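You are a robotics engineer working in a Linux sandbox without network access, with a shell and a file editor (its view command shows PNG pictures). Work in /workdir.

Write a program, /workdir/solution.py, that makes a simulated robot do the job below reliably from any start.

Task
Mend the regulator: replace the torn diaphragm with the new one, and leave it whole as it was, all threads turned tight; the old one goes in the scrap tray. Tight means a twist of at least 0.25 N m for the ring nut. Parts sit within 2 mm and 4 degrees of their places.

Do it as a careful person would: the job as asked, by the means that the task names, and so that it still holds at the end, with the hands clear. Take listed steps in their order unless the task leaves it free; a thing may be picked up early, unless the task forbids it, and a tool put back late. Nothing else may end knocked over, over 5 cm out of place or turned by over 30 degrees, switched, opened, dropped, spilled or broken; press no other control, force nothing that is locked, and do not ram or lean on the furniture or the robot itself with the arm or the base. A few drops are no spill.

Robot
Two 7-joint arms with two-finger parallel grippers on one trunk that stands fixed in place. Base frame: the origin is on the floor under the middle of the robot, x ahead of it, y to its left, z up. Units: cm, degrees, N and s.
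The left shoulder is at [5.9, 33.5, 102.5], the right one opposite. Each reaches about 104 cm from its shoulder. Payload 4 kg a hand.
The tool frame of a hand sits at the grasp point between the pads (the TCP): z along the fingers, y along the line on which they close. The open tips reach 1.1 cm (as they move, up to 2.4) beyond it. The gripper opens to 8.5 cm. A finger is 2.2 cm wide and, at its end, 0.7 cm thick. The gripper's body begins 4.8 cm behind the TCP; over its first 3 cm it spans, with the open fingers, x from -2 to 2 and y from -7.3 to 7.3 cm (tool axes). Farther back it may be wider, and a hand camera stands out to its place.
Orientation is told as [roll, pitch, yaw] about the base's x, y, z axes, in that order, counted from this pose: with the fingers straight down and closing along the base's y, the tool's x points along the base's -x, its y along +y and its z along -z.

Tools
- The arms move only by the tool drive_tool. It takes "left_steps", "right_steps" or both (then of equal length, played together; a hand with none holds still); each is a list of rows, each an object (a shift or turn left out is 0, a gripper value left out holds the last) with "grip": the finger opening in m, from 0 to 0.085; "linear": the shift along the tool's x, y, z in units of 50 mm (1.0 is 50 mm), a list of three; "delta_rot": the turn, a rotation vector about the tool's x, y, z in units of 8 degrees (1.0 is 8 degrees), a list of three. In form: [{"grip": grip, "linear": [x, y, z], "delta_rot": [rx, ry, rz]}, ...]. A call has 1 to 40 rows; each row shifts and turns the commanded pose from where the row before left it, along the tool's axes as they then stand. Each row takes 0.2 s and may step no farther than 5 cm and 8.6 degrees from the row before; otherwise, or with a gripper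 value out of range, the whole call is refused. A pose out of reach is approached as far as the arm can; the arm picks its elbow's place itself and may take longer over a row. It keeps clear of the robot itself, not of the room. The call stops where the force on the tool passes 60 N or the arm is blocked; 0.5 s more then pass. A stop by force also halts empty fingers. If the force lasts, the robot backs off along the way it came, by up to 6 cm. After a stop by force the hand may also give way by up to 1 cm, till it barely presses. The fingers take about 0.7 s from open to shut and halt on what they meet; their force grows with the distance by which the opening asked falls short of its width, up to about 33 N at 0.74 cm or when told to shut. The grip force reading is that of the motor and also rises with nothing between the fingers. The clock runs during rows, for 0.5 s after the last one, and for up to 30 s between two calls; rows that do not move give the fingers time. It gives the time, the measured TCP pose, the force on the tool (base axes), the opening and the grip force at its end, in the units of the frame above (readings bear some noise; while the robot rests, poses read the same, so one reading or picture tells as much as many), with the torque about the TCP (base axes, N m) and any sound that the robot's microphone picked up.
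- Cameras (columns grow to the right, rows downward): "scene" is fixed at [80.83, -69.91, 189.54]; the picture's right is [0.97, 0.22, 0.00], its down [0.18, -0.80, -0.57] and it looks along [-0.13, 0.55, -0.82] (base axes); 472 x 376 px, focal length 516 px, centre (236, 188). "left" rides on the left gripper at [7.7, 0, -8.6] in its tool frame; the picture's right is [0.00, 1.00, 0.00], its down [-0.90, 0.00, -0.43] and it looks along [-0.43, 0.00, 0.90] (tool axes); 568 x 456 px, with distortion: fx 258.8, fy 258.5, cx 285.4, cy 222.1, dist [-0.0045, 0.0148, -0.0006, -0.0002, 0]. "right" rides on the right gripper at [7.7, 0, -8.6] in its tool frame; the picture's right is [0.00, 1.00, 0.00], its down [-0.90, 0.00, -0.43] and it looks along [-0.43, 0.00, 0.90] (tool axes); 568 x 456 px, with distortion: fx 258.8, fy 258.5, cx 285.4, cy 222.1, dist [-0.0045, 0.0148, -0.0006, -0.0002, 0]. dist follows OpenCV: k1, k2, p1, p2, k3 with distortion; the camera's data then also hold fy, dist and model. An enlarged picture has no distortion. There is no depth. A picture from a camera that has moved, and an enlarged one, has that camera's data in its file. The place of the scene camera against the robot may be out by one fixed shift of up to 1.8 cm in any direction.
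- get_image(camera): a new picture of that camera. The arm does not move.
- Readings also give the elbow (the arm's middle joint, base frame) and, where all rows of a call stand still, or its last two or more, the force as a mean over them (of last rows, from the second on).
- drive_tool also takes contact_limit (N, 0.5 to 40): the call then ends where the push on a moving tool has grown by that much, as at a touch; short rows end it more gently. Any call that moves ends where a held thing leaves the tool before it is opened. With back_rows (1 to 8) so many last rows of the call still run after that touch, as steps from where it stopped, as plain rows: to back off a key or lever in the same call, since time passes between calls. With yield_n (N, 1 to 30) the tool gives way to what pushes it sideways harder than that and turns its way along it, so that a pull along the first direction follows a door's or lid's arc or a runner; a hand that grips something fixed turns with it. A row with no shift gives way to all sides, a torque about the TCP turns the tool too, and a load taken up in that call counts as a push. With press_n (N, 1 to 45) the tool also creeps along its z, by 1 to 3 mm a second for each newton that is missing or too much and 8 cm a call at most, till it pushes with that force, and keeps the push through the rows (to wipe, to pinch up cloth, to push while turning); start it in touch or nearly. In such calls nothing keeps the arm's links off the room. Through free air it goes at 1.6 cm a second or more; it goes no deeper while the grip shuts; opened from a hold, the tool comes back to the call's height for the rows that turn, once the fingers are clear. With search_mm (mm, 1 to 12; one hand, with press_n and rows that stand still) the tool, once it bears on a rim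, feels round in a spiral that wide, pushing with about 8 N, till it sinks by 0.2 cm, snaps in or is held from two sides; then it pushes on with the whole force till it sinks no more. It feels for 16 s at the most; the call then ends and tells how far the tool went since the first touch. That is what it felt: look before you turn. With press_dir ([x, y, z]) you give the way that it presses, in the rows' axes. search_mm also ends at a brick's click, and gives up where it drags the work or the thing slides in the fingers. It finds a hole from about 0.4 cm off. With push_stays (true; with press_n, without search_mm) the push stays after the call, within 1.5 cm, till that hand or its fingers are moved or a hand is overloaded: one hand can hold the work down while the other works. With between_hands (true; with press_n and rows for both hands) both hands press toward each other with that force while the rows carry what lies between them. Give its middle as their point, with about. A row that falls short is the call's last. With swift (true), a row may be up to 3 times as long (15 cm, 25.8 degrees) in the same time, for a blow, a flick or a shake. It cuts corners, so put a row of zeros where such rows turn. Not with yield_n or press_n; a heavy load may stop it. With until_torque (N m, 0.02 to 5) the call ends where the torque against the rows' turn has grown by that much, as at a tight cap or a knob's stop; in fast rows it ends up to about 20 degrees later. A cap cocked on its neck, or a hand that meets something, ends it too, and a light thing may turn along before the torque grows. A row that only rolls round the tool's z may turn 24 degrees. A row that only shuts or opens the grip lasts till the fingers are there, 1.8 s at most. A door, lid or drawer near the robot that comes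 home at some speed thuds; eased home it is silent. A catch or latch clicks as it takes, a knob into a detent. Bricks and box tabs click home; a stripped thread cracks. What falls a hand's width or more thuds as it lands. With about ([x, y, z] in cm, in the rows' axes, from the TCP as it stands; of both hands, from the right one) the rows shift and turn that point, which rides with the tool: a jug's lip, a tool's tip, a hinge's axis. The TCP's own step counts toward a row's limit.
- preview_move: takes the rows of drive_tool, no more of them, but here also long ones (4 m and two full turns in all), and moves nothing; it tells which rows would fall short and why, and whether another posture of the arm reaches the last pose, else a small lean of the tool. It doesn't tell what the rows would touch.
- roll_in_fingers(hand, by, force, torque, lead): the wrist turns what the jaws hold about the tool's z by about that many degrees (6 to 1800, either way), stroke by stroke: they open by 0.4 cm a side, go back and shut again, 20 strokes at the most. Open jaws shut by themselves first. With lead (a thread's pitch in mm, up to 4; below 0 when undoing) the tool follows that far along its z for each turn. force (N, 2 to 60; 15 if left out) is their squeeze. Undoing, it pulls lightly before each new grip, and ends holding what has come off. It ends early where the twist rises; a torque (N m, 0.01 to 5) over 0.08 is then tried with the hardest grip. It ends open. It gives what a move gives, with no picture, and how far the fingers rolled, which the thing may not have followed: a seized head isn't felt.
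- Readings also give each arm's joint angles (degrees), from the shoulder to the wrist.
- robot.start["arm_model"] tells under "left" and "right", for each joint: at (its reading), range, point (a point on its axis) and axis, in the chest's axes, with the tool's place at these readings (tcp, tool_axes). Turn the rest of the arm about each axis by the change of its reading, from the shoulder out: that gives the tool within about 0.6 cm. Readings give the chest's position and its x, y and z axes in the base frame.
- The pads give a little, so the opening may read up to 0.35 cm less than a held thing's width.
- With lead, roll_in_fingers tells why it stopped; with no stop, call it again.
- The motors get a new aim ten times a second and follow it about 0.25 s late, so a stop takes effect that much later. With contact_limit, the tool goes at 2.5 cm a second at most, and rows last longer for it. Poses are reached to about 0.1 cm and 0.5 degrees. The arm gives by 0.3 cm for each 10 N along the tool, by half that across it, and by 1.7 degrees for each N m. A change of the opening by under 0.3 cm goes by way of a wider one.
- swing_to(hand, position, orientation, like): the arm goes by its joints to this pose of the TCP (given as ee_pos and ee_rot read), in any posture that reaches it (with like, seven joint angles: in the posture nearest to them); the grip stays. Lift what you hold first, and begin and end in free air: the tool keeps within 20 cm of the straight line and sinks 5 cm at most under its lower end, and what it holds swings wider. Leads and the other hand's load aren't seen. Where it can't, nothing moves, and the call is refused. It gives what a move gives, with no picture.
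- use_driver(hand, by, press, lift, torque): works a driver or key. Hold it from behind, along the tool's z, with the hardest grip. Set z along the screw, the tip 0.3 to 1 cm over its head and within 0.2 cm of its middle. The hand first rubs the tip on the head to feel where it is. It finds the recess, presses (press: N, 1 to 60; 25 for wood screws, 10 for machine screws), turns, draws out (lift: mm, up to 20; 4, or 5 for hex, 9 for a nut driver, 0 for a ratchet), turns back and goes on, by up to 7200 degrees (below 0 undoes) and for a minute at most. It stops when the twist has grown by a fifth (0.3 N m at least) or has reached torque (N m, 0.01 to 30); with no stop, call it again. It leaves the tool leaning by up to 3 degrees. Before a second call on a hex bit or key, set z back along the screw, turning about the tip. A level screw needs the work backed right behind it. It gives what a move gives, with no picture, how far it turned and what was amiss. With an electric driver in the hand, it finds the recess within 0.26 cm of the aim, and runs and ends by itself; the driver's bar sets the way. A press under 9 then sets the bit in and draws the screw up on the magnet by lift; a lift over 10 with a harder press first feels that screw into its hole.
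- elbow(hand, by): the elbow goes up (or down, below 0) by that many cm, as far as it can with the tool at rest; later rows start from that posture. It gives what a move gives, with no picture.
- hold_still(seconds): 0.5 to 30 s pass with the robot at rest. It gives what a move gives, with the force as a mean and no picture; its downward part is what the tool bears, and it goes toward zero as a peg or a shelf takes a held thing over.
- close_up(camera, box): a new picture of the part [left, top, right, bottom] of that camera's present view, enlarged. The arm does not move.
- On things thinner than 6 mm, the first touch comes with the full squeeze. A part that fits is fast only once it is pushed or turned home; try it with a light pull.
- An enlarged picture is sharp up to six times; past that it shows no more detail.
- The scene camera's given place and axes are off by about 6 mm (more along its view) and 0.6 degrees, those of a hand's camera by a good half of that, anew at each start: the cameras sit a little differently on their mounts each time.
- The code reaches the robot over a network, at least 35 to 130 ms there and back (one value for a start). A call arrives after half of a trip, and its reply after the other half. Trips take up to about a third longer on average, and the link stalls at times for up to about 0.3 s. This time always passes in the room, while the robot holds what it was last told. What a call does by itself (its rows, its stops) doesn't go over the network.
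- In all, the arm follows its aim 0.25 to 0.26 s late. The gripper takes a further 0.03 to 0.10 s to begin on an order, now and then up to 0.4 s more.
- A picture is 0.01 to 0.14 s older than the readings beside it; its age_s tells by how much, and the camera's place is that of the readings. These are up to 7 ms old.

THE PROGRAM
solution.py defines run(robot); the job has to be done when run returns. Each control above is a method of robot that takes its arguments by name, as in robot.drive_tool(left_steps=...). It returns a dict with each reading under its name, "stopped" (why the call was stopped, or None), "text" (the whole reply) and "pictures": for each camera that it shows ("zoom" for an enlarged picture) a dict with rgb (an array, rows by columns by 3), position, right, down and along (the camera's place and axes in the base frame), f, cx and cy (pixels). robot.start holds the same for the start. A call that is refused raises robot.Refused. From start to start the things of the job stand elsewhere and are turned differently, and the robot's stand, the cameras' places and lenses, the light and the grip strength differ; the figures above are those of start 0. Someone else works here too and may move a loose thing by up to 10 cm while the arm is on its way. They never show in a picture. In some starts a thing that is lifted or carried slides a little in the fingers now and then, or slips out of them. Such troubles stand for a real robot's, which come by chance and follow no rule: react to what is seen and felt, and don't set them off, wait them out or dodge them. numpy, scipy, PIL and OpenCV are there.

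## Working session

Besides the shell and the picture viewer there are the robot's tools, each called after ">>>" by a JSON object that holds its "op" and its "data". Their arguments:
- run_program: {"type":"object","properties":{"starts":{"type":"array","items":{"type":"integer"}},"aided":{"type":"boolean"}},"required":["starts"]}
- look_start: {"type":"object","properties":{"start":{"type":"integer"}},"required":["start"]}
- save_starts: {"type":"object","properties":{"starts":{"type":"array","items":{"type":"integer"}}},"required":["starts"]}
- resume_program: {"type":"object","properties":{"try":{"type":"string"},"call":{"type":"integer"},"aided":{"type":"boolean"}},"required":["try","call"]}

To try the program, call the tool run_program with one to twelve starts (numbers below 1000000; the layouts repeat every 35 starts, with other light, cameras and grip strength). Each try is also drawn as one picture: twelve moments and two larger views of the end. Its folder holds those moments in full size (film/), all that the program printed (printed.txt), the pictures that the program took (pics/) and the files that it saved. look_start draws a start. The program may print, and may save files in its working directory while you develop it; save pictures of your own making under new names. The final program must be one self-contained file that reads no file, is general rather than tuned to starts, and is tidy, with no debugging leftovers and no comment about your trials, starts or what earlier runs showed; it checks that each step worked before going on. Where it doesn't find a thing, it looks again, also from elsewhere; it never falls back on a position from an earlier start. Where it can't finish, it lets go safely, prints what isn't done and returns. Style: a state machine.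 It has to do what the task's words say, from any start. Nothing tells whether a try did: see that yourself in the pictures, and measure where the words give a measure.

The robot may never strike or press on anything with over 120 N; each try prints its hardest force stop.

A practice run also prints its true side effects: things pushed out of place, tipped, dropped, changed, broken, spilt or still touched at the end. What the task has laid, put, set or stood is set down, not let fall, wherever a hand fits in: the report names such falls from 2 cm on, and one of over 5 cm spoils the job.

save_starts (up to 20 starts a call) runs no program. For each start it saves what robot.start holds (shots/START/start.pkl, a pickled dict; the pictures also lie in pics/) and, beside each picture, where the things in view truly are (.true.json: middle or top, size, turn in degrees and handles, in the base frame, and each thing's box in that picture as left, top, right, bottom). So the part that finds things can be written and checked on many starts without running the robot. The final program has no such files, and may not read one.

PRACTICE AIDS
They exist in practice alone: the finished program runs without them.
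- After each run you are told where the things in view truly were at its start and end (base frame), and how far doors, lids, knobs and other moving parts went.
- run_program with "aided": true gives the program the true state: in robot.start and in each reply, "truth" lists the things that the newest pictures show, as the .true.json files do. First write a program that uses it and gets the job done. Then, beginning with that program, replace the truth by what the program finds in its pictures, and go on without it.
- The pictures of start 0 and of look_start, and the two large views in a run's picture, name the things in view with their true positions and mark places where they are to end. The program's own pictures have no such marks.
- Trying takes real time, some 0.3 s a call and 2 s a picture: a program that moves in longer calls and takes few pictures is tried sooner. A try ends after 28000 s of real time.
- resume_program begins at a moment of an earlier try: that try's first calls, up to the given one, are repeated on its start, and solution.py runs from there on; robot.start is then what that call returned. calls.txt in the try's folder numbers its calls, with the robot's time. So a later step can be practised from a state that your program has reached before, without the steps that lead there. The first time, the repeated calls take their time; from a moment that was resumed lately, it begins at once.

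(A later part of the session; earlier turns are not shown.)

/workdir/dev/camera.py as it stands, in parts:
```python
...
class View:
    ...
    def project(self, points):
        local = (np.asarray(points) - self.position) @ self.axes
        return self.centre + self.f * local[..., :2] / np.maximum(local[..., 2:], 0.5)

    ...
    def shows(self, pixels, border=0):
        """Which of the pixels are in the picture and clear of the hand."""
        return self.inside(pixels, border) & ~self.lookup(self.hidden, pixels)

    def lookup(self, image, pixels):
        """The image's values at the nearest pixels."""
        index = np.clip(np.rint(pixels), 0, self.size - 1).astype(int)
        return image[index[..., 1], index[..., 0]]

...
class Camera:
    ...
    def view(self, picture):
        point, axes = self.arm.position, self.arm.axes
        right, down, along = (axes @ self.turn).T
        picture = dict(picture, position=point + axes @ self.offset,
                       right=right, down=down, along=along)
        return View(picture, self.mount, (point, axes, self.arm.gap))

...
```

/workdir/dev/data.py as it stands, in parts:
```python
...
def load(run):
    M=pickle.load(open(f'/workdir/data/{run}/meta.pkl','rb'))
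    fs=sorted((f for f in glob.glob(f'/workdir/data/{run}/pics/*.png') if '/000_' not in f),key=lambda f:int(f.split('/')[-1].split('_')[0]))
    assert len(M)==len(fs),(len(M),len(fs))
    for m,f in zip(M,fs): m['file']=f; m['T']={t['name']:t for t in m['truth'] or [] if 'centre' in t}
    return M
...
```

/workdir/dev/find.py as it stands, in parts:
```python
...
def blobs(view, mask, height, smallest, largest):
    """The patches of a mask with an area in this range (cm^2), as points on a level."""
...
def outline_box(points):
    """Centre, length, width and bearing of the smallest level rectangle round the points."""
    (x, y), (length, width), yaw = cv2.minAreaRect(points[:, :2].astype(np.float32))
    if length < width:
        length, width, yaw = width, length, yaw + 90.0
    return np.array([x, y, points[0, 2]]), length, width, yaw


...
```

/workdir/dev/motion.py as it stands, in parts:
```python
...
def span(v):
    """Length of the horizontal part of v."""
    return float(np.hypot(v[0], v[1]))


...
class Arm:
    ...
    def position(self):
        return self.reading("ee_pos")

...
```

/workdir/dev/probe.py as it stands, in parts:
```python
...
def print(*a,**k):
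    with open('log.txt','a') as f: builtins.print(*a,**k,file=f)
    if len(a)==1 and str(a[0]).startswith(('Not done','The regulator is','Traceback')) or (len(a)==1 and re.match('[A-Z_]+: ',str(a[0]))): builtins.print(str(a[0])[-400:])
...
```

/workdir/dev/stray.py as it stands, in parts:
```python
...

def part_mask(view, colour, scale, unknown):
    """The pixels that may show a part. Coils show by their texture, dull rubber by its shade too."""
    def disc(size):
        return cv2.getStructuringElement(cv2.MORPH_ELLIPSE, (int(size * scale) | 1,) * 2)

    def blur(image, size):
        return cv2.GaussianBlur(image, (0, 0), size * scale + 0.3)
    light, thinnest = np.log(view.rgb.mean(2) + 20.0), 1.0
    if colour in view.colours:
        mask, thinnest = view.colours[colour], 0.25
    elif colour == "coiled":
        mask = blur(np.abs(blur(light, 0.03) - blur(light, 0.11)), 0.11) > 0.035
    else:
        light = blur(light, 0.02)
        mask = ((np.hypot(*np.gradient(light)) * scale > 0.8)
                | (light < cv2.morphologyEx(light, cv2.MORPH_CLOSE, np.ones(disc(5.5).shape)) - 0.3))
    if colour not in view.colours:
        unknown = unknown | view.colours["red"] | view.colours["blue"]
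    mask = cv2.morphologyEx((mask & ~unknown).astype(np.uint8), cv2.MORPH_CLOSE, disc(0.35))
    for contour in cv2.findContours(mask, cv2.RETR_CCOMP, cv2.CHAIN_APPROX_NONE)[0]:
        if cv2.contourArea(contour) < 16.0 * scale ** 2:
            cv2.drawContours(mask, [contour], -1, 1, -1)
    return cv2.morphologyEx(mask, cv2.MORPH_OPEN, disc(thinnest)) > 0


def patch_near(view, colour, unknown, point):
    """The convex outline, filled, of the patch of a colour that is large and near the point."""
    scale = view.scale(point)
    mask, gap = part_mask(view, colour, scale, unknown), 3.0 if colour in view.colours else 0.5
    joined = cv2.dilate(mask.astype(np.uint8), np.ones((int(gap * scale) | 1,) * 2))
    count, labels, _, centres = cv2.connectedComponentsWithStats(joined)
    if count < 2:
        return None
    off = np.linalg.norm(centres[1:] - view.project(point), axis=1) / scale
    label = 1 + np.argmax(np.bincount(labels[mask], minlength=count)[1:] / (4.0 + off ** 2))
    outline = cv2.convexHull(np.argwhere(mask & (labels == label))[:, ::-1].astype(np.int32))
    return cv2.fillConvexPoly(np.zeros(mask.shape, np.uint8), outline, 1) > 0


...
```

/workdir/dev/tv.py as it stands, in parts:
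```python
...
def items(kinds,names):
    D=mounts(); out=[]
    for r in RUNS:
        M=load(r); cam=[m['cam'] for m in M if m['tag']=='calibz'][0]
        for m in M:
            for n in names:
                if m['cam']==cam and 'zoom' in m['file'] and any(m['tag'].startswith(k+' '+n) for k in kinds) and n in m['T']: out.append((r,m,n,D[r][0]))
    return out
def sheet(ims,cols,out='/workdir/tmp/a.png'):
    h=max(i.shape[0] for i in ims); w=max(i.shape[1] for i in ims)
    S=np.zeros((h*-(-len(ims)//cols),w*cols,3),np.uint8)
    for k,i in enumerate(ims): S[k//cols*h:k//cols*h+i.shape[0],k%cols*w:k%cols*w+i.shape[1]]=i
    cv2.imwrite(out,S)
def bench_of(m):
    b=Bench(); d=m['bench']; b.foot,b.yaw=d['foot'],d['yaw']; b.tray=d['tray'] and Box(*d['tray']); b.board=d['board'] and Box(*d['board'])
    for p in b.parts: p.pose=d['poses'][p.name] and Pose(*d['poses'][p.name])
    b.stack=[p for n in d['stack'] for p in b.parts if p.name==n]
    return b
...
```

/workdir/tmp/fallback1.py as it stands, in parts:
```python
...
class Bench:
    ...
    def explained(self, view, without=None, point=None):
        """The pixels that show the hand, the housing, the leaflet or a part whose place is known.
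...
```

View /workdir/tmp/a.png

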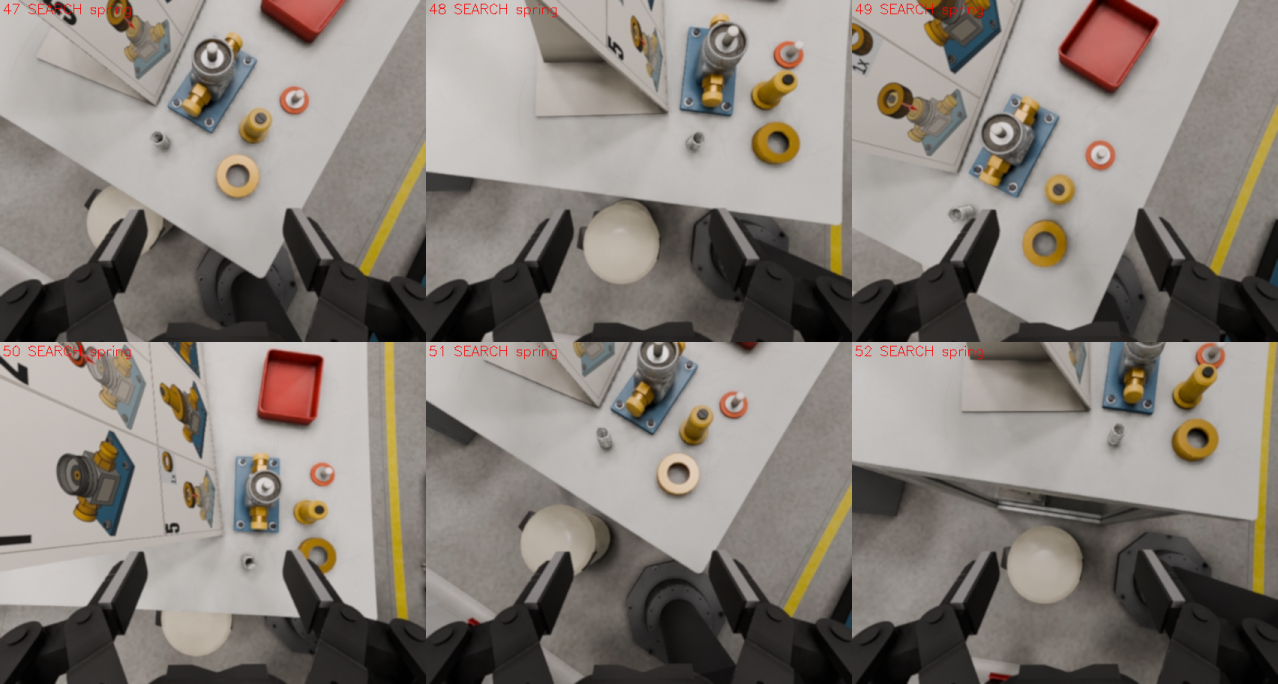

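```bash
cd /workdir; cat dev/off.py; cat tmp/t21.py; cat dev/find.py
```

```text
# offline planner harness
MORE=['find','bench','stray','hand','job']; exec(open('/workdir/dev/tv.py').read())
import time
class Fake:
    Refused=RuntimeError
    def __init__(s,n): s.start=pickle.load(open(f'/workdir/shots/{n}/start.pkl','rb'))
def job_of(run):
    M=load(run); V,b=survey_views(M); b.map=TableMap(V,b.foot)
    J=Job(Fake(int(run.split('start')[1]))); J.bench=b
    for h in J.hands: h.bench=b
    J.hand=J.nearest_hand(b.foot); return J
def spots_for(J,part):
    main=J.nearest_hand(J.bench.foot)
    return J.bench.free_spots(part, lambda points: main.spare_reach(points + UP * 14.0, tool_axes(0.0)) > 0)
def vjob(J,part):
    "plan + virtual execution"
    spots=spots_for(J,part); hand,g=J.plan(part,spots,part.release_tilts); hold=g.hold
    J.hand=hand; hand.hold=hold; hand.aim,hand.aim_axes=g.point,g.axes; J.bench.lift_out(part)
    goal,axes=J.drop(spots,part.release_tilts); hand.hold=None
    p=hold.pose.carried_to(hold.tool_point(goal,axes),axes)
    return hand,g,goal,axes,p
def plot(J,extra=()):
    b=J.bench; tm=b.map; im=np.dstack([(tm.to_edge>0)*120,np.clip(tm.bare_radius*15,0,140),(tm.bare_radius>0)*90]).astype(np.uint8)
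    im[b.board.distance(tm.points)<0]//=2; im=cv2.resize(im[::-1,::-1],None,fx=3,fy=3,interpolation=0)
    px=lambda p:tuple(np.rint((271-(p-b.foot)[:2]*6)[::-1]).astype(int))
    for p,c in zip(b.parts,[(0,100,255),(255,255,255),(255,255,0),(0,255,255),(0,0,0)]):
        if p.pose: cv2.circle(im,px(p.pose.base),int(6*p.shape.radius),c,2)
    e=b.exposure()
    for t in range(0,360,5): cv2.circle(im,px(b.foot+towards(t)*40*e[t]),1,(0,0,255),-1)
    return im
exec(open('/workdir/tmp/t13.py').read().split("if __name__")[0])
want=sys.argv[1:]
for r,i,b,part,point,V,t in cases(sorted({'%s_start%s'%tuple(w.split(':')[0].split('_')) for w in want})):
    if f'{r[:3]}_{r.split("start")[1]}:{i}' not in want: continue
    U=[b.explained(v,part,point) for v in V]
    P=poses_by_outline(b,part,V,point); print(r,i,[(np.round(p.at(1.7),1),round(p.tilt),round(f,2)) for p,f in P])
    for v,u in zip(V,U):
        m=part_mask(v,part.colour,v.scale(point),u); pa=patch_near(v,part.colour,u,point)
        im=v.rgb.copy()
        for k,c in((m,(0,255,0)),(pa,(255,0,255)),(u,(0,0,255))):
            if k is not None: cv2.drawContours(im,cv2.findContours(k.astype(np.uint8),cv2.RETR_LIST,cv2.CHAIN_APPROX_NONE)[0],-1,c,1)
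        ims.append(cv2.resize(im[:,:,::-1],None,fx=.72,fy=.72,interpolation=cv2.INTER_AREA))
sheet(ims,3)


# ---------------------------------------------------------------- finding things

TABLE_HEIGHTS = (56.0, 94.0)  # the range that is searched
WORK_RADIUS = 125.0
TRAY_HALF, TRAY_HEIGHT, TRAY_FLOOR = (5.95, 4.95), 2.5, 0.4
BOARD_LENGTH, BOARD_HEIGHT = 42.0, 27.0


def placed(points, origin, yaw):
    """Points given along and across a thing, in the base frame; origin and yaw may be arrays."""
    cos, sin = np.cos(np.radians(yaw))[..., None], np.sin(np.radians(yaw))[..., None]
    u, v, z = np.asarray(points, float).T
    return np.asarray(origin)[..., None, :] + np.stack(
        [u * cos - v * sin, u * sin + v * cos, z + 0 * cos], -1)


def mirrored(points):
    return [(a * u, b * v, z) for u, v, z in points for a in (-1, 1) for b in (-1, 1)]


BRASS_POINTS = mirrored([(1.5, 1.5, 6.8), (0.7, 0.7, 8.0), (0.7, 0.7, 9.5), (5.2, 0.4, 2.8)])
PLATE_POINTS = mirrored([(4.0, 3.1, 0.6), (2.0, 3.4, 0.6), (5.8, 1.7, 0.6)])
BARE_POINTS = mirrored([(8.0, 3.0, 0.0), (6.5, 5.0, 0.0), (3.5, 5.0, 0.0)])


def find_regulator(views):
    """The foot of the regulator and how well it fits (up to 1).

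    A print of it has the right colours too, but not the right depth, in two views least of all.
    """
    paints = [[cv2.GaussianBlur((view.colours[name] & ~view.hidden).astype(np.float32), (0, 0), 1.5)
               for name in ("brass", "blue")] for view in views]

    def score(guesses):
        total, count = 0.0, 0.0
        for view, (brass, blue) in zip(views, paints):
            top, plate, bare = (view.project(placed(points, guesses[:, :3], guesses[:, 3]))
                                for points in (BRASS_POINTS, PLATE_POINTS, BARE_POINTS))
            seen = np.mean(view.shows(top), 1) > 0.7
            fit = (view.lookup(brass, top).mean(1) + view.lookup(blue + 0.3 * brass, plate).mean(1)
                   - view.lookup(blue + brass, bare).mean(1)) / 2
            total, count = total + seen * fit, count + seen
        return total / np.maximum(count, min(len(views), 2))

    seeds = []
    for view, (brass, blue) in zip(views, paints):
        pixels = np.argwhere((brass > 0.8) & (cv2.dilate(blue, np.ones((31, 31))) > 0.6))[:, ::-1]
        pixels = pixels[::len(pixels) // 120 + 1]
        for height in np.arange(*TABLE_HEIGHTS, 2.0):
            feet = view.on_level(pixels, height + 7.0) - 7.0 * UP
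            seeds += [np.column_stack([feet, np.full(len(feet), yaw)]) for yaw in range(0, 180, 20)]
    seeds = np.vstack(seeds)
    seeds = seeds[np.hypot(seeds[:, 0], seeds[:, 1]) < WORK_RADIUS]
    if not len(seeds):
        return np.zeros(3), 0.0
    scores = np.concatenate([score(part) for part in np.array_split(seeds, len(seeds) // 4000 + 1)])
    best, noise = seeds[np.argsort(-scores)[:200]], np.random.default_rng(0)
    for spread in np.geomspace(1.0, 0.1, 10):
        tries = np.vstack([best] + [best + spread * noise.normal(size=best.shape) * [1, 1, 1.5, 8]
                                    for _ in range(12)])
        best = tries[np.argsort(-score(tries))[:100]]
    return best[0, :3], float(score(best[:1])[0])


def blobs(view, mask, height, smallest, largest):
    """The patches of a mask with an area in this range (cm^2), as points on a level."""
    count, labels, stats, centres = cv2.connectedComponentsWithStats(mask.astype(np.uint8))
    found = []
    for label in range(1, count):
        centre = view.on_level(centres[label], height)
        area = stats[label, cv2.CC_STAT_AREA] / view.scale(centre) ** 2
        if smallest < area < largest and span(centre) < WORK_RADIUS:
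            found.append(view.on_level(np.argwhere(labels == label)[:, ::-1], height))
    return found


def outline_box(points):
    """Centre, length, width and bearing of the smallest level rectangle round the points."""
    (x, y), (length, width), yaw = cv2.minAreaRect(points[:, :2].astype(np.float32))
    if length < width:
        length, width, yaw = width, length, yaw + 90.0
    return np.array([x, y, points[0, 2]]), length, width, yaw


def plate_bearing(views, foot):
    """Which way the regulator's blue plate runs."""
    points = np.vstack([view.on_level(np.argwhere(view.colours["blue"] & ~view.hidden)[:, ::-1],
                                      foot[2] + 0.6) for view in views]) - foot
    points = points[np.hypot(points[:, 0], points[:, 1]) < 8.5]
    return float(max(np.arange(0.0, 180.0, 0.5), key=lambda yaw: np.sum(np.clip(
        (np.array([6.5, 3.8]) - np.abs(points @ turned(UP * yaw))[:, :2]).min(1), -1.0, 0.3))))


class Overlap:
    """Tells how well the outline of some convex bodies covers a mask near a point (0 to 1)."""

    def __init__(self, view, mask, unknown, point, radius):
        self.view = view
        self.open = ~unknown & view.cover([point + block(*[(-radius, radius)] * 2, (0.0,))])
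        self.mask = mask & self.open

    def __call__(self, hulls):
        cover = self.view.cover(hulls) & self.open
        return np.count_nonzero(cover & self.mask) / max(np.count_nonzero(cover | self.mask), 1)


def climb(score, steps):
    """The offsets with the best score, searched in shrinking steps."""
    best = np.zeros(len(steps))
    top = score(best)
    for size in (1.0, 0.5, 0.25, 0.125):
        better = True
        while better:
            better = False
            for step in size * np.vstack([np.diag(steps), -np.diag(steps)]):
                value = score(best + step)
                if value > top + 1e-4:
                    best, top, better = best + step, value, True
    return best, top


def find_tray(view, table, unknown):
    """How well the scrap tray shows (0 to 1), and the box that it fills."""
    found = [(0.0, None)]
    for points in blobs(view, view.colours["red"] & ~unknown, table + TRAY_HEIGHT / 2, 45, 260):
        centre, _, _, yaw = outline_box(points)
        foot = flat(centre) + UP * table
        overlap = Overlap(view, view.colours["red"], unknown, centre, 11.0)
        for turn in (yaw, yaw + 90.0):
            def box(x, foot=foot, turn=turn):
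                return standing_box(foot + flat(x), turn + x[2], *TRAY_HALF, TRAY_HEIGHT)
            best, fit = climb(lambda x: overlap(box(x).hulls()), [1.0, 1.0, 6.0])
            found.append((fit, box(best)))
    return max(found, key=lambda item: item[0])


def raised_points(views, table):
    """Points over the table, from details that show in two of the views."""
    sift, matcher = cv2.SIFT_create(contrastThreshold=0.02), cv2.BFMatcher()
    details = [(view, *sift.detectAndCompute(view.rgb, (~view.hidden).astype(np.uint8)))
               for view in views]
    points = [np.zeros((0, 3))]
    for (one, spots1, looks1), (two, spots2, looks2) in combinations(details, 2):
        if min(len(spots1), len(spots2)) < 5:
            continue
        pairs = [a for a, b in matcher.knnMatch(looks1, looks2, 2) if a.distance < 0.85 * b.distance]
        if not pairs:
            continue
        ray1 = one.ray([spots1[pair.queryIdx].pt for pair in pairs])
        ray2 = two.ray([spots2[pair.trainIdx].pt for pair in pairs])
        normal, apart = np.cross(ray1, ray2), two.position - one.position
        sine = np.linalg.norm(normal, axis=1) + 1e-9
        depth = np.sum(np.cross(apart, ray2) * normal, 1) / sine ** 2
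        good = (sine > 0.12) & (np.abs(normal @ apart) / sine < 0.25) & (depth > 10) & (depth < 80)
        points.append((one.position + depth[:, None] * ray1)[good])
    points = np.vstack(points)
    return points[(points[:, 2] > table + 1.5) & (points[:, 2] < table + 40.0)]


def board_ends(views, foot, along, slope, first, last):
    """How far the leaflet may reach either way from a point at its foot, to judge by its print."""
    steps = np.arange(min(first, last - BOARD_LENGTH), max(last, first + BOARD_LENGTH), 0.5)
    cells = foot + steps[:, None, None] * along + np.arange(2.0, 12.0, 0.5)[:, None] * slope
    votes = 0
    for view in views:
        pixels = view.project(cells)
        coloured = view.lookup(view.colours["brass"] | view.colours["blue"], pixels)
        votes += view.shows(pixels) * np.where(coloured, 1, -1)
    printed, blank = steps[np.sum(votes > 0, 1) >= 3], steps[np.sum(votes < 0, 1) >= 12]
    first, last = printed.min(initial=first), printed.max(initial=last)
    unseen = max(BOARD_LENGTH - (last - first), 1.5)
    margins = [min(unseen, 6.0) if np.sum(np.abs(blank - beyond) < 4.0) > 13 else unseen
               for beyond in (first - 4.5, last + 4.5)]
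    return np.array([first - margins[0], last + margins[1]])


def find_board(views, regulator):
    """A box round the leaflet that stands by the work, or None."""
    table = regulator[2]
    points = raised_points(views, table)
    points = points[np.linalg.norm((points - regulator)[:, :2], axis=1) > 9.0]
    if len(points) < 12:
        return None
    trios = points[np.random.default_rng(0).integers(len(points), size=(1500, 3))]
    normals = unit(np.cross(trios[:, 1] - trios[:, 0], trios[:, 2] - trios[:, 0]))
    near = np.abs(np.einsum("tpk,tk->tp", points - trios[:, :1], normals)) < 0.6
    near &= ((np.abs(normals[:, 2]) < 0.7) & (np.linalg.norm(normals, axis=1) > 0.5))[:, None]
    face = points[near[near.sum(1).argmax()]]
    if len(face) < 12:
        return None
    middle = face.mean(0)
    normal = np.linalg.svd(face - middle, full_matrices=False)[2][2]
    normal *= np.sign(normal @ (regulator - middle))
    along = unit(np.cross(UP, normal))
    slope = np.cross(normal, along)
    foot = middle + slope * (table - middle[2]) / slope[2]
    ends = board_ends(views, foot, along, slope, *np.percentile((face - foot) @ along, [2, 98]))
    heights = np.array([-1.0, max(np.percentile(face[:, 2], 98) + 3.0 - table, BOARD_HEIGHT)]) / slope[2]
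    return Box(foot + ends.mean() * along + heights.mean() * slope - 6.0 * normal,
               np.column_stack([along, slope, normal]),
               np.array([np.ptp(ends) / 2, np.ptp(heights) / 2, 6.0]))


class TableMap:
    """A grid over the table round the regulator: where it is bare, and where it ends."""

    STEP, COUNT = 0.5, 181

    def __init__(self, views, foot):
        steps = self.STEP * (np.arange(self.COUNT) - self.COUNT // 2)
        self.points = foot + np.stack(np.meshgrid(steps, steps, [0.0], indexing="ij"), -1)[:, :, 0]
        near = np.linalg.norm(self.points - foot, axis=2) < 13.0
        seen, bare = np.zeros(near.shape), np.zeros(near.shape)
        for view in views:
            pixels = view.project(self.points)
            shown = view.shows(pixels)
            smooth = cv2.erode((view.colours["grey"] & ~view.busy).astype(np.uint8), None)
            plain, light = shown & (view.lookup(smooth, pixels) > 0), view.lookup(view.rgb, pixels).mean(2)
            if np.any(plain & near):
                plain &= light > 0.75 * np.median(light[plain & near])
                labels = cv2.connectedComponents(plain.astype(np.uint8), connectivity=4)[1]
                bare += labels == np.bincount(labels[plain & near]).argmax()
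                seen += shown
        sure = np.argwhere((bare > 0.75 * seen) | near)[:, ::-1].astype(np.int32)
        top = cv2.fillConvexPoly(np.zeros(near.shape, np.uint8), cv2.convexHull(sure), 1)
        self.bare_radius, self.to_edge = (
            self.STEP * cv2.distanceTransform(np.pad(mask, 1), cv2.DIST_L2, 5)[1:-1, 1:-1]
            for mask in (top * (bare > 0), top))

    def at(self, grid, points):
        """The values of a grid at these points; nought outside it."""
        index = np.rint((points - self.points[0, 0])[..., :2] / self.STEP) + 1
        return np.pad(grid, 1)[tuple(np.moveaxis(index.clip(0, self.COUNT + 1).astype(int), -1, 0))]

    def holds(self, points):
        return self.at(self.to_edge, points) > 0

    def block(self, point, radius):
        """Note that something stands here."""
        apart = np.linalg.norm((self.points - point)[..., :2], axis=2)
        self.bare_radius = np.minimum(self.bare_radius, np.maximum(apart - radius, 0.0))
```

```bash
cd /workdir; cat dev/camera.py dev/edges.py
```

```text
# ---------------------------------------------------------------- pictures

class View:
    """A picture freed of distortion, with the place of its camera and of the hand under it."""

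    def __init__(self, picture, mount=np.zeros(6), hand=None):
        self.rgb = np.ascontiguousarray(picture["rgb"])
        self.f = float(picture["f"])
        self.centre = np.array([picture["cx"], picture["cy"]], float) - 0.5
        self.blank = np.zeros(self.rgb.shape[:2], bool)
        if picture.get("dist") is not None:
            lens = np.array([[self.f, 0, self.centre[0]],
                             [0, picture.get("fy", self.f), self.centre[1]], [0, 0, 1]])
            plain = lens.copy()
            plain[1, 1] = self.f
            self.rgb, filled = (
                cv2.undistort(image, lens, np.array(picture["dist"], float), None, plain)
                for image in (self.rgb, np.ones(self.blank.shape, np.float32)))
            self.blank = cv2.erode(filled, np.ones((5, 5))) < 0.99
        self.size = np.array(self.rgb.shape[1::-1])
        self.given_position = np.array(picture["position"], float)
        self.given_axes = Rotation.from_matrix(np.column_stack(
            [picture["right"], picture["down"], picture["along"]])).as_matrix()
        self.hand = hand
        self.remount(mount)

    def remount(self, mount):
        """Correct the camera's given place by a shift and a turn in its own axes."""
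        self.position = self.given_position + self.given_axes @ mount[:3]
        self.axes = self.given_axes @ turned(mount[3:])

    def project(self, points):
        local = (np.asarray(points) - self.position) @ self.axes
        return self.centre + self.f * local[..., :2] / np.maximum(local[..., 2:], 0.5)

    def ray(self, pixels):
        across = (np.asarray(pixels, float) - self.centre) / self.f
        return unit(np.concatenate([across, np.ones_like(across[..., :1])], -1) @ self.axes.T)

    def on_level(self, pixels, height):
        ray = self.ray(pixels)
        return self.position + ray * (height - self.position[2]) / np.minimum(ray[..., 2:], -1e-3)

    def scale(self, point):
        """Pixels to the centimetre at this point."""
        return self.f / max((point - self.position) @ self.axes[:, 2], 0.5)

    def inside(self, pixels, border=0):
        return np.all((pixels >= border) & (pixels <= self.size - 1 - border), -1)

    def shows(self, pixels, border=0):
        """Which of the pixels are in the picture and clear of the hand."""
        return self.inside(pixels, border) & ~self.lookup(self.hidden, pixels)

    def lookup(self, image, pixels):
        """The image's values at the nearest pixels."""
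        index = np.clip(np.rint(pixels), 0, self.size - 1).astype(int)
        return image[index[..., 1], index[..., 0]]

    def cover(self, hulls):
        """The pixels covered by convex bodies, each given by its corners."""
        mask = np.zeros(self.rgb.shape[:2], np.uint8)
        for corners in hulls:
            pixels = np.rint(8 * self.project(corners).clip(-4000, 4000)).astype(np.int32)
            cv2.fillConvexPoly(mask, cv2.convexHull(pixels), 1, shift=3)
        return mask > 0

    def cover_box(self, box):
        """The pixels covered by a box, which may reach behind the camera."""
        rays = self.ray(np.stack(np.meshgrid(*map(np.arange, self.size)), -1)) @ box.axes + 1e-9
        eye = (self.position - box.middle) @ box.axes
        near, far = ((side * np.sign(rays) * box.half - eye) / rays for side in (-1, 1))
        return np.maximum(near.max(-1), 0.0) < far.min(-1)

    @cached_property
    def hidden(self):
        """The pixels that show nothing, or the hand that carries the camera."""
        if self.hand is None:
            return self.blank
        point, axes, gap = self.hand
        return self.blank | self.cover([point + corners @ axes.T for corners in hand_blocks(gap)])

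    @cached_property
    def colours(self):
        """Masks of the telling colours, with the light's own cast taken out."""
        rgb = cv2.GaussianBlur(self.rgb, (0, 0), 0.7).astype(np.float32) + 1.0
        top, low = rgb.max(2), rgb.min(2)
        pale = (top > 90) & (low > 0.75 * top)
        if pale.mean() > 0.05:
            cast = np.median(rgb[pale], 0)
            rgb *= cast.mean() / cast
        hue, depth, value = cv2.split(cv2.cvtColor(rgb, cv2.COLOR_RGB2HSV))
        hue, lit = wrap(hue), value > 35
        return {"brass": lit & (hue > 27) & (hue < 60) & (depth > 0.17),
                "orange": lit & (hue > 11.5) & (hue <= 27) & (depth > 0.35),
                "red": lit & (hue > -14) & (hue <= 12) & (depth > 0.25),
                "blue": lit & (hue > -175) & (hue < -135) & (depth > 0.16),
                "grey": (depth < 0.25) | ~lit}

    @cached_property
    def busy(self):
        """The pixels at which the lightness changes sharply."""
        light = np.log(cv2.GaussianBlur(self.rgb.astype(np.float32).mean(2), (0, 0), 1.2) + 20.0)
        return np.hypot(*np.gradient(light)) > 0.018

    @cached_property
    def tones(self):
        """Lightness and warmth of colour, the two cues for edges."""
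        rgb = np.sqrt(cv2.GaussianBlur(self.rgb.astype(np.float32), (0, 0), 1.0) / 255.0)
        return np.dstack([rgb.mean(2), rgb[..., 0] - rgb[..., 2]])


def block(xs, ys, zs):
    return np.array([(x, y, z) for x in xs for y in ys for z in zs], float)


def hand_blocks(gap):
    """The hand as its camera sees it: convex blocks in the tool's axes."""
    tip, half = tip_reach(gap), gap / 2
    finger = [block((-1.15, 1.15), (half - 0.05, half + 0.85), (tip - 3.9, tip + 0.05)),
              block((-1.0, 1.0), (half + 0.3, half + 1.75), (tip - 3.9, tip - 0.5)),
              np.vstack([block((-1.6, 1.6), (half + 0.1, half + 2.3), (tip - 3.6,)),
                         block((-2.0, 2.0), (1.0, 7.3), (-6.0, -8.0))])]
    return finger + [corners * [1, -1, 1] for corners in finger] + [
        block((-3.2, 3.2), (-4.0, 4.0), (-6.2, -8.0))]


class Camera:
    """The camera on a hand. Its place follows from the tool's, with a mount that is measured."""

    def __init__(self, link, arm):
        self.link, self.arm = link, arm
        self.lens = View(link.now["pictures"][arm.side])
        self.offset = arm.axes.T @ (self.lens.position - arm.position)
        self.turn = arm.axes.T @ self.lens.axes
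        self.mount = np.zeros(6)
        self.measured = False

    def view(self, picture):
        point, axes = self.arm.position, self.arm.axes
        right, down, along = (axes @ self.turn).T
        picture = dict(picture, position=point + axes @ self.offset,
                       right=right, down=down, along=along)
        return View(picture, self.mount, (point, axes, self.arm.gap))

    def wide(self):
        return self.view(self.link.call("get_image", camera=self.arm.side)["pictures"][self.arm.side])

    def close(self, point, radius):
        """An enlarged picture of what lies within `radius` of the point."""
        local = (self.arm.axes.T @ (point - self.arm.position) - self.offset) @ self.turn
        scale = self.lens.f / max(local[2], 3.0)
        half = np.minimum(radius * scale * np.array([1.25, 1.0]), self.lens.size / 2 - 1)
        middle = np.clip(self.lens.centre + scale * local[:2], half, self.lens.size - half)
        box = np.concatenate([middle - half, middle + half]).astype(int).tolist()
        return self.view(self.link.call("close_up", camera=self.arm.side, box=box)["pictures"]["zoom"])


# ---------------------------------------------------------------- round parts in pictures

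MOUNT_PLAY = 0.3  # cm and degrees by which a camera may sit off its given place
ANY, WARMER, COOLER, LIGHTER, DARKER = (0, 0), (0, 1), (0, -1), (1, 0), (-1, 0)


@dataclass
class Pose:
    """Where a round part is: the middle of its underside and the way its axis points."""
    base: np.ndarray
    axis: np.ndarray = field(default_factory=UP.copy)

    @property
    def tilt(self):
        return angle(self.axis, UP)

    @property
    def frame(self):
        return turned(swing(UP, self.axis + [1e-9, 0.0, 0.0]))

    def at(self, height):
        return self.base + height * self.axis

    def seen_from(self, point, axes):
        """This pose in the frame of a tool."""
        return Pose((self.base - point) @ axes, self.axis @ axes)

    def carried_to(self, point, axes):
        """This pose, given in the frame of a tool, in the base frame."""
        return Pose(point + axes @ self.base, axes @ self.axis)


@dataclass(frozen=True)
class Shape:
    """A body of revolution.

    tiers: (bottom, top, inner radius, outer radius) of the solid that hides edges.
    rings: (radius, height, rounding, cue) of the circles that show as edges. The cue tells how
    the inner side differs from the outer one.
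    walls: (radius, bottom, top, cue) of the cylinders whose flanks show.
    """
    tiers: tuple
    rings: tuple
    walls: tuple = ()

    @property
    def height(self):
        return max(tier[1] for tier in self.tiers)

    @property
    def radius(self):
        return max(tier[3] for tier in self.tiers)

    def with_part(self, other, height):
        """This shape with another one standing `height` above its underside."""
        return Shape(
            self.tiers + tuple((a + height, b + height, i, o) for a, b, i, o in other.tiers),
            self.rings + tuple((r, z + height, t, cue) for r, z, t, cue in other.rings),
            self.walls + tuple((r, a + height, b + height, cue) for r, a, b, cue in other.walls))

    def contour(self, pose, eye):
        """Points on all edges as seen from `eye`, their outward normals and their cues."""
        side = unit(np.cross(pose.axis, eye - pose.base))
        front = np.cross(side, pose.axis)
        points, normals, cues = [], [], []
        for radius, height, rounding, cue in self.rings:
            turn = np.linspace(0, 2 * np.pi, 24 + int(24 * radius), endpoint=False)[:, None]
            out = front * np.cos(turn) + side * np.sin(turn)
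            ring = pose.at(height) + radius * out
            normal = unit(np.cross(np.cross(pose.axis, out), ring - eye))
            normal *= np.sign(np.sum(normal * out, 1, keepdims=True))
            points.append(ring + rounding * normal)
            normals.append(normal)
            cues += [cue] * len(ring)
        for radius, bottom, top, cue in self.walls:
            cosine = min(radius / max(front @ (eye - pose.base), 1e-6), 1.0)
            heights = np.linspace(bottom, top, 12)[:, None]
            for sign in (-1, 1):
                out = front * cosine + side * sign * np.sqrt(1 - cosine ** 2)
                points.append(pose.at(heights) + radius * out)
                normals.append(np.tile(out, (12, 1)))
                cues += [cue] * 12
        return np.vstack(points), np.vstack(normals), np.array(cues)

    def hides(self, pose, points, eye):
        """Which of the points lie behind the body."""
        path = (points[:, None] - pose.base
                + unit(eye - points)[:, None] * np.geomspace(0.08, 7.0, 45)[:, None])
        height = path @ pose.axis
        radius = np.linalg.norm(path - height[..., None] * pose.axis, axis=2)
        return np.any([(height > bottom) & (height < top) & (radius > inner) & (radius < outer)
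                       for bottom, top, inner, outer in self.tiers], (0, 2))


class Body(NamedTuple):
    """A shape at a pose."""
    shape: Shape
    pose: Pose

    def hulls(self, grow=0.0):
        turn = np.linspace(0, 2 * np.pi, 16, endpoint=False)
        circle = np.column_stack([np.cos(turn), np.sin(turn)]) @ self.pose.frame[:, :2].T
        return [np.vstack([self.pose.at(height) + (outer + grow) * circle
                           for height in (bottom - grow, top + grow)])
                for bottom, top, _, outer in self.shape.tiers]

    @property
    def lowest(self):
        return np.vstack(self.hulls())[:, 2].min()

    def distance(self, points):
        height = (points - self.pose.base) @ self.pose.axis
        radius = np.linalg.norm(points - self.pose.at(height[..., None]), axis=-1)
        return np.min([outside([np.maximum(bottom - height, height - top),
                                np.maximum(radius - outer, (inner or -outer) - radius)])
                       for bottom, top, inner, outer in self.shape.tiers], 0)


class Box(NamedTuple):
    """A box: its middle, its axes and half its sizes."""
    middle: np.ndarray
    axes: np.ndarray
    half: np.ndarray

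    def hulls(self, grow=0.0):
        return [self.middle + (block(*[(-1, 1)] * 3) * (self.half + grow)) @ self.axes.T]

    def distance(self, points):
        return outside(np.moveaxis(np.abs((points - self.middle) @ self.axes) - self.half, -1, 0))


def outside(excess):
    """The distance from a solid, given how far points lie beyond each of its bounds."""
    return np.linalg.norm(np.maximum(excess, 0.0), axis=0) + np.minimum(np.max(excess, 0), 0.0)


def standing_box(foot, yaw, half_length, half_width, height):
    return Box(foot + UP * height / 2, turned(UP * yaw), np.array([half_length, half_width, height / 2]))


def edge_strength(change, cues):
    """How much a change of tones along the outward normal looks like the edge that is sought."""
    return np.where(cues.any(-1), -np.sum(cues * change, -1), np.linalg.norm(change, axis=-1))


class Tracer:
    """Follows the visible edges of a shape in one view."""

    def __init__(self, view, shape, pose, others):
        self.view, self.shape = view, shape
        points, normals, cues = shape.contour(pose, view.position)
        self.pixels = view.project(points)
        self.seen = view.shows(self.pixels, 4)
        if (view.position - pose.base) @ pose.axis > 0:  # the underside's edges don't show
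            self.seen &= (points - pose.base) @ pose.axis > 0.0
        for body, place in [(shape, pose), *others]:
            self.seen &= ~body.hides(place, points, view.position)
        self.normals = unit(view.project(points + 0.01 * normals) - self.pixels)[self.seen]
        self.pixels, self.cues = self.pixels[self.seen], cues[self.seen, None]
        self.scale = view.scale(pose.at(shape.height / 2))

    def travel(self, pose):
        """How far the edges move outward (cm) if the shape goes to this pose."""
        points = self.shape.contour(pose, self.view.position)[0][self.seen]
        return np.sum((self.view.project(points) - self.pixels) * self.normals, 1) / self.scale

    def fits(self, shifts, step):
        """How well the edges fit at each of these shifts in the picture, `step` pixels apart."""
        tones = cv2.GaussianBlur(self.view.tones, (0, 0), 0.6 * step)
        pixels, normals = self.pixels[:, None] + shifts, step * self.normals[:, None]
        change = (self.view.lookup(tones, pixels + normals)
                  - self.view.lookup(tones, pixels - normals))
        return np.tanh(edge_strength(change, self.cues) / 0.12).sum(0)

    def best_shift(self, reach):
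        """The edges' outward travel (cm) for the shift in the picture that fits them best."""
        step = max(0.04, reach / 18) * self.scale
        steps = np.arange(-reach * self.scale, reach * self.scale + step, step)
        shifts = np.stack(np.meshgrid(steps, steps), -1).reshape(-1, 2)
        return self.normals @ shifts[self.fits(shifts, step).argmax()] / self.scale

    def match(self, reach):
        """For each point the outward distance (cm) to the nearest good edge, and its weight."""
        count = max(int(reach * self.scale), 3) + 2
        steps = np.arange(-count, count + 1.0)
        line = self.pixels[:, None] + steps[:, None] * self.normals[:, None]
        tones = cv2.remap(self.view.tones, line.astype(np.float32), None, cv2.INTER_LINEAR,
                          borderMode=cv2.BORDER_REPLICATE)
        strength = edge_strength(tones[:, 2:] - tones[:, :-2], self.cues)
        before, middle, after = strength[:, :-2], strength[:, 1:-1], strength[:, 2:]
        worth = np.tanh(middle / 0.06) * ((middle > before) & (middle >= after) & (middle > 0.015))
        best = np.arange(len(line)), (worth * np.exp(-(steps[2:-2] / count) ** 2)).argmax(1)
        bend = np.minimum(before[best] - 2 * middle[best] + after[best], -1e-9)
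        fine = np.clip(0.5 * (before[best] - after[best]) / bend, -0.5, 0.5)
        return (steps[2:-2][best[1]] + fine) / self.scale, worth[best]


def fit_shape(views, shape, guess, shifts, turns=(), others=(), mount=None):
    """Fit a shape to the edges in the views; gives its pose and the share of edges that agree.

    `shifts` (cm) and `turns` (degrees) are vectors: each a way in which the pose may differ from
    the guess, as long as the difference that is to be expected. If `mount` is given, the camera's
    place on the hand is fitted as well and written into it.
    """
    shifts, turns = np.reshape(shifts, (-1, 3)), np.reshape(turns, (-1, 3))
    half, cut = shape.height / 2, [len(shifts), len(shifts) + len(turns)]

    def pose_of(x):
        shift, turn, play = np.split(x, cut)
        if mount is not None:
            mount[:] = MOUNT_PLAY * play
            for view in views:
                view.remount(mount)
        axis = turned(turn @ turns) @ guess.axis
        return Pose(guess.at(half) + shift @ shifts - half * axis, axis)

    x = np.zeros(cut[1] + (0 if mount is None else 6))
    widest = 2.0 * np.linalg.norm(shifts, axis=1).max() + (0.0 if mount is None else 0.6)
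    for stage, reach in enumerate((widest, 0.25, 0.18, 0.13, 0.1, 0.07, 0.07, 0.07)):
        tracers = [Tracer(view, shape, pose_of(x), others) for view in views]
        tracers = [tracer for tracer in tracers if len(tracer.pixels) >= 20]
        if not tracers:
            return guess, 0.0
        if stage == 0:
            offset = np.concatenate([tracer.best_shift(reach) for tracer in tracers])
            worth, noise = np.ones_like(offset), 0.3
        else:
            offset, worth = np.hstack([tracer.match(reach) for tracer in tracers])
            noise = reach / 3
        nudged = (pose_of(x + 0.01 * way) for way in np.eye(len(x)))
        slope = np.column_stack([np.concatenate([tracer.travel(pose) for tracer in tracers]) / 0.01
                                 for pose in nudged])
        step = np.zeros_like(x)
        for _ in range(6):
            weight = 0.3 * worth / (noise ** 2 + (offset - slope @ step) ** 2)
            step = np.linalg.solve(slope.T @ (slope * weight[:, None]) + np.eye(len(x)),
                                   slope.T @ (weight * offset) - x)
        x += step
    return pose_of(x), float(np.mean((np.abs(offset - slope @ step) < 0.035) & (worth > 0)))
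```

```bash
cd /workdir; cat tmp/t13.py dev/tv.py dev/data.py
```

```text
exec(open('/workdir/dev/off.py').read()); ims=[]; import os
NM={'new diaphragm':'diaphragm'}
def cases(runs=None):
    for r in runs or sorted(os.listdir('/workdir/data')):
        if int(r[:3])<25: continue
        M=load(r)
        for i,m in enumerate(M):
            if 'locate' in m:
                name,point=m['locate']; b=bench_of(m); part=[p for p in b.parts if p.name==name][0]
                T={}
                for k in M[i-2:i+1]: T.update(k['T'])
                yield r,i+1,b,part,point,[view(k,m['mount']) for k in M[i-2:i+1]],T.get(NM.get(name,name))
if __name__=='__main__':
  show=os.environ.get('SHOW','').split()
  for r,i,b,part,point,V,t in cases(sys.argv[1:]):
    if os.environ.get('PART') and os.environ['PART'] not in part.name: continue
    t0=time.time(); p=locate(b,part,V,point)
    c=p and np.mean([np.vstack(Body(part.shape,p).hulls()).min(0),np.vstack(Body(part.shape,p).hulls()).max(0)],0)
    print(r,i,part.name,None if p is None else '%s tilt %.0f'%(c,p.tilt),'| true',t and (t['centre'],t['tilt']),'%.1fs'%(time.time()-t0),[tuple(map(float,d)) for d in globals().get('DBG',[])]); globals().get('DBG',[]).clear()
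    if f'{r[:3]}_{r.split("start")[1]}:{i}' in show or show==['all']: ims+=[cv2.resize(draw(v,[(part.shape,p)] if p else [],text=f'{r} {i}'),None,fx=.72,fy=.72,interpolation=cv2.INTER_AREA) for v in V]
  if ims: sheet(ims,3)
import sys; sys.path.insert(0,'/workdir'); sys.path.insert(0,'/workdir/dev')
from data import *; from mont import mont
for _f in ['motion','camera','edges','shapes']+globals().get('MORE',[]): exec(compile(open(f'/workdir/dev/{_f}.py').read(),_f,'exec'))
np.set_printoptions(precision=2,suppress=True,linewidth=200)
def hand(m):
    if m['cam']=='scene': return None
    n=m['now']; s=m['cam']
    return np.array(n[s+'_ee_pos']),Rotation.from_euler('xyz',n[s+'_ee_rot'],degrees=True).as_matrix()@np.diag([-1.,1,-1]),n[s+'_finger_gap']
CAMAX=np.column_stack([[0,1,0],[-.9032,0,-.4293],[-.4293,0,.9032]])
def view(m,mount=np.zeros(6)):
    pic=dict(m['pic'],rgb=rgb(m)); h=hand(m)
    if h is not None:
        A=h[1]@CAMAX; pic.update(position=h[0]+h[1]@[7.68,0,-8.6],right=A[:,0],down=A[:,1],along=A[:,2])
    return View(pic,mount,h)
def draw(v,items,others=(),crop=None,text=''):
    im=v.rgb[:,:,::-1].copy()
    cs,_=cv2.findContours(v.hidden.astype(np.uint8),cv2.RETR_LIST,cv2.CHAIN_APPROX_NONE); cv2.drawContours(im,cs,-1,(255,0,255),1)
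    for sh,p in items:
        t=Tracer(v,sh,p,others)
        if len(t.pixels)==0: continue
        o,w=t.match(.07)
        for q,a,b in zip(t.pixels,o,w): cv2.circle(im,tuple(np.rint(q*8).astype(int)),9,(0,255,0) if b>0 and abs(a)<.035 else (255,0,0),-1,cv2.LINE_AA,3)
    if crop:
        c=np.rint(v.project(items[0][1].at(items[0][0].height/2))).astype(int); c=np.clip(c,crop,v.size-crop); im=im[c[1]-crop:c[1]+crop,c[0]-crop:c[0]+crop].copy()
    cv2.putText(im,text,(3,14),0,.45,(0,0,255),1)
    return im
RUNS=['018_start0','022_start1','022_start3','022_start5','022_start12','022_start14','022_start17','023_start2','023_start15']
def calib(M,show=None,use=None):
    V=[view(m) for m in M if m['tag']=='calibz']; t=[m['T']['bonnet'] for m in M if 'bonnet' in m['T']][0]; top=np.array([*t['centre'][:2],79.4])
    if use: V=[V[i] for i in use]
    mo=np.zeros(6); p,q=fit_shape(V,WHOLE_TOP,Pose(top+[.2,-.2,.2]),.3*np.eye(3),mount=mo)
    if show is not None: show+=[draw(v,[(WHOLE_TOP,p)]) for v in V][:7]
    return mo,p.base+UP*5.2,q
def exact(c):
    if c[1]>40: return np.array([round(c[0]),44.,0])
    v=round((c[0]+c[1])/2**.5); return np.array([v+42,v-42,0])/2**.5
def truepose(t): return Pose(np.array([*t['centre'][:2],t['foot_top_z'][0]],float))
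def mounts():
    f='/workdir/tmp/mounts.pkl'
    try: return pickle.load(open(f,'rb'))
    except Exception: pass
    D={r:calib(load(r))[:2] for r in RUNS}; pickle.dump(D,open(f,'wb')); return D
XY=np.eye(3)[:2]
SH={'ring nut':NUT,'bonnet':BONNET,'spring':SPRING,'diaphragm':DISC,'torn diaphragm':TORN}
def items(kinds,names):
    D=mounts(); out=[]
    for r in RUNS:
        M=load(r); cam=[m['cam'] for m in M if m['tag']=='calibz'][0]
        for m in M:
            for n in names:
                if m['cam']==cam and 'zoom' in m['file'] and any(m['tag'].startswith(k+' '+n) for k in kinds) and n in m['T']: out.append((r,m,n,D[r][0]))
    return out
def sheet(ims,cols,out='/workdir/tmp/a.png'):
    h=max(i.shape[0] for i in ims); w=max(i.shape[1] for i in ims)
    S=np.zeros((h*-(-len(ims)//cols),w*cols,3),np.uint8)
    for k,i in enumerate(ims): S[k//cols*h:k//cols*h+i.shape[0],k%cols*w:k%cols*w+i.shape[1]]=i
    cv2.imwrite(out,S)
def bench_of(m):
    b=Bench(); d=m['bench']; b.foot,b.yaw=d['foot'],d['yaw']; b.tray=d['tray'] and Box(*d['tray']); b.board=d['board'] and Box(*d['board'])
    for p in b.parts: p.pose=d['poses'][p.name] and Pose(*d['poses'][p.name])
    b.stack=[p for n in d['stack'] for p in b.parts if p.name==n]
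    return b
def survey_views(M):
    k=[i for i,m in enumerate(M) if not m['tag'].startswith('SURVEY')][0]
    return [view(m,M[k]['mount']) for m in M[:k] if m['cam']!='scene' and 'zoom' not in m['file']],bench_of(M[k])
import pickle,glob,cv2,numpy as np
def load(run):
    M=pickle.load(open(f'/workdir/data/{run}/meta.pkl','rb'))
    fs=sorted((f for f in glob.glob(f'/workdir/data/{run}/pics/*.png') if '/000_' not in f),key=lambda f:int(f.split('/')[-1].split('_')[0]))
    assert len(M)==len(fs),(len(M),len(fs))
    for m,f in zip(M,fs): m['file']=f; m['T']={t['name']:t for t in m['truth'] or [] if 'centre' in t}
    return M
def rgb(m): return cv2.imread(m['file'])[:,:,::-1].copy()
```

```bash
cd /workdir; export OMP_NUM_THREADS=1; cat > tmp/t35.py <<'EOF'
exec(open('/workdir/dev/off.py').read()); import os
def wides():
    for r in sorted(os.listdir('/workdir/data')):
        if int(r[:3])<28: continue
        try: M=load(r)
        except Exception: continue
        for i,m in enumerate(M):
            t=m['T'].get('spring')
            if m['cam']!='scene' and 'zoom' not in m['file'] and t and 60<t['centre'][2]<77 and m['tag'].startswith('SEARCH') and m['bench']['yaw'] is not None:
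                b=bench_of(m); v=view(m,m['mount']); p=v.project(np.array(t['centre'])); u=b.explained(v,b.spring)
                if v.shows(p,10) and not v.lookup(u,p): yield r,i+1,m,b,v,u,t
if __name__=='__main__':
  ims=[]; n=k=f=0; per={}
  for r,i,m,b,v,u,t in wides():
    scale=v.f/(v.position[2]-b.table); mask=part_mask(v,'coiled',scale,u)
    B=[outline_box(p) for p in blobs(v,mask,b.table+.5,2.0,45.)]; hit=[x for x in B if span(x[0]-t['centre'])<3.5]
    n+=1; k+=bool(hit); f+=len([x for x in B if span(x[0]-b.foot)<35])-len(hit); per.setdefault(r,[]).append(int(bool(hit)))
    if not hit and len(per[r])-sum(per[r])<3:
        c=np.clip(np.rint(v.project(np.array(t['centre']))).astype(int),50,v.size-50); im=v.rgb[:,:,::-1].copy()
        cv2.drawContours(im,cv2.findContours(mask.astype(np.uint8),cv2.RETR_LIST,cv2.CHAIN_APPROX_NONE)[0],-1,(0,255,0),1)
        im=cv2.resize(im[c[1]-50:c[1]+50,c[0]-50:c[0]+50],None,fx=2,fy=2); cv2.putText(im,f'{r} {i}',(2,12),0,.4,(0,0,255)); ims.append(im)
  print(n,k,f); print({r:(sum(x),len(x)) for r,x in per.items()}); sheet(ims[:30],6)
EOF
time python3 tmp/t35.py
```

```text
75 61 66
{'028_start2': (2, 2), '029_start2': (1, 1), '030_start15': (2, 2), '031_start0': (2, 2), '032_start0': (5, 5), '032_start15': (23, 26), '034_start43': (0, 1), '035_start18': (2, 2), '037_start3': (10, 13), '038_start75': (2, 2), '043_start0': (4, 4), '043_start1': (3, 4), '043_start7': (4, 9), '043_start73': (1, 2)}
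real	0m34.512s
user	0m14.748s
sys	0m15.180s
```

View /workdir/tmp/a.png

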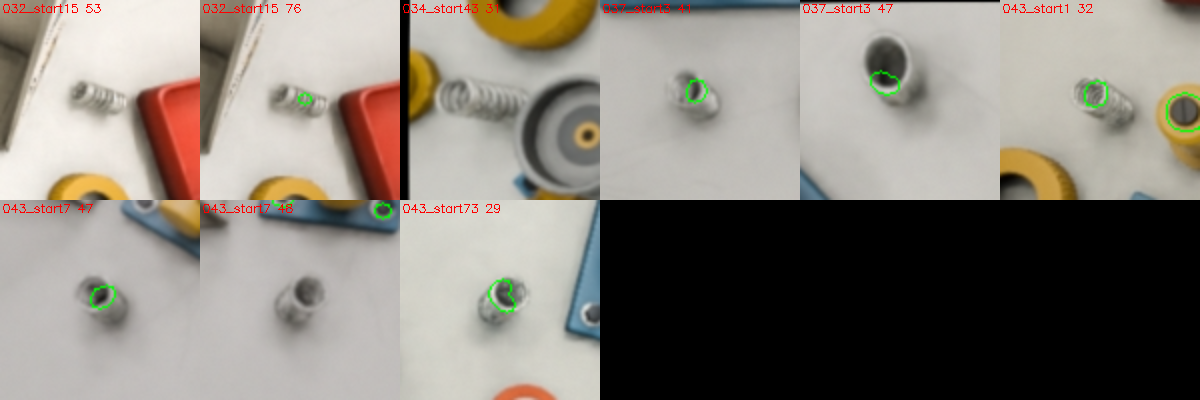

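```bash
cd /workdir; export OMP_NUM_THREADS=1; cat > tmp/t36.py <<'EOF'
exec(open('/workdir/tmp/t35.py').read().split("if __name__")[0])
src=open('/workdir/dev/stray.py').read(); src=src[src.index('def part_mask'):src.index('def patch_near')]
old='mask = blur(np.abs(blur(light, 0.03) - blur(light, 0.11)), 0.11) > 0.035'
V={'old':old}
for px in (2.0,2.5,3.0):
  for th in (.03,.035,.045):
    V[f'{px} {th}']=f'coarse = max(0.11, {px} / scale); mask = blur(np.abs(blur(light, 0.03) - blur(light, coarse)), coarse) > {th}'
F={}
for k,s in V.items():
    g=dict(globals()); exec(src.replace(old,s),g); F[k]=g['part_mask']
R={k:[0,0,0] for k in V}
for r,i,m,b,v,u,t in wides():
    scale=v.f/(v.position[2]-b.table)
    for k,f in F.items():
        B=[outline_box(p) for p in blobs(v,f(v,'coiled',scale,u),b.table+.5,2.0,45.)]; hit=[x for x in B if span(x[0]-t['centre'])<3.5]
        R[k][0]+=1; R[k][1]+=bool(hit); R[k][2]+=len([x for x in B if span(x[0]-b.foot)<25])-len(hit)
for k in R: print(k,R[k])
EOF
time python3 tmp/t36.py
```

```text
old [75, 61, 41]
2.0 0.03 [75, 71, 158]
2.0 0.035 [75, 72, 124]
2.0 0.045 [75, 73, 110]
2.5 0.03 [75, 66, 249]
2.5 0.035 [75, 67, 201]
2.5 0.045 [75, 71, 135]
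3.0 0.03 [75, 61, 366]
3.0 0.035 [75, 64, 298]
3.0 0.045 [75, 67, 220]
real	0m39.675s
user	0m30.942s
sys	0m8.714s
```

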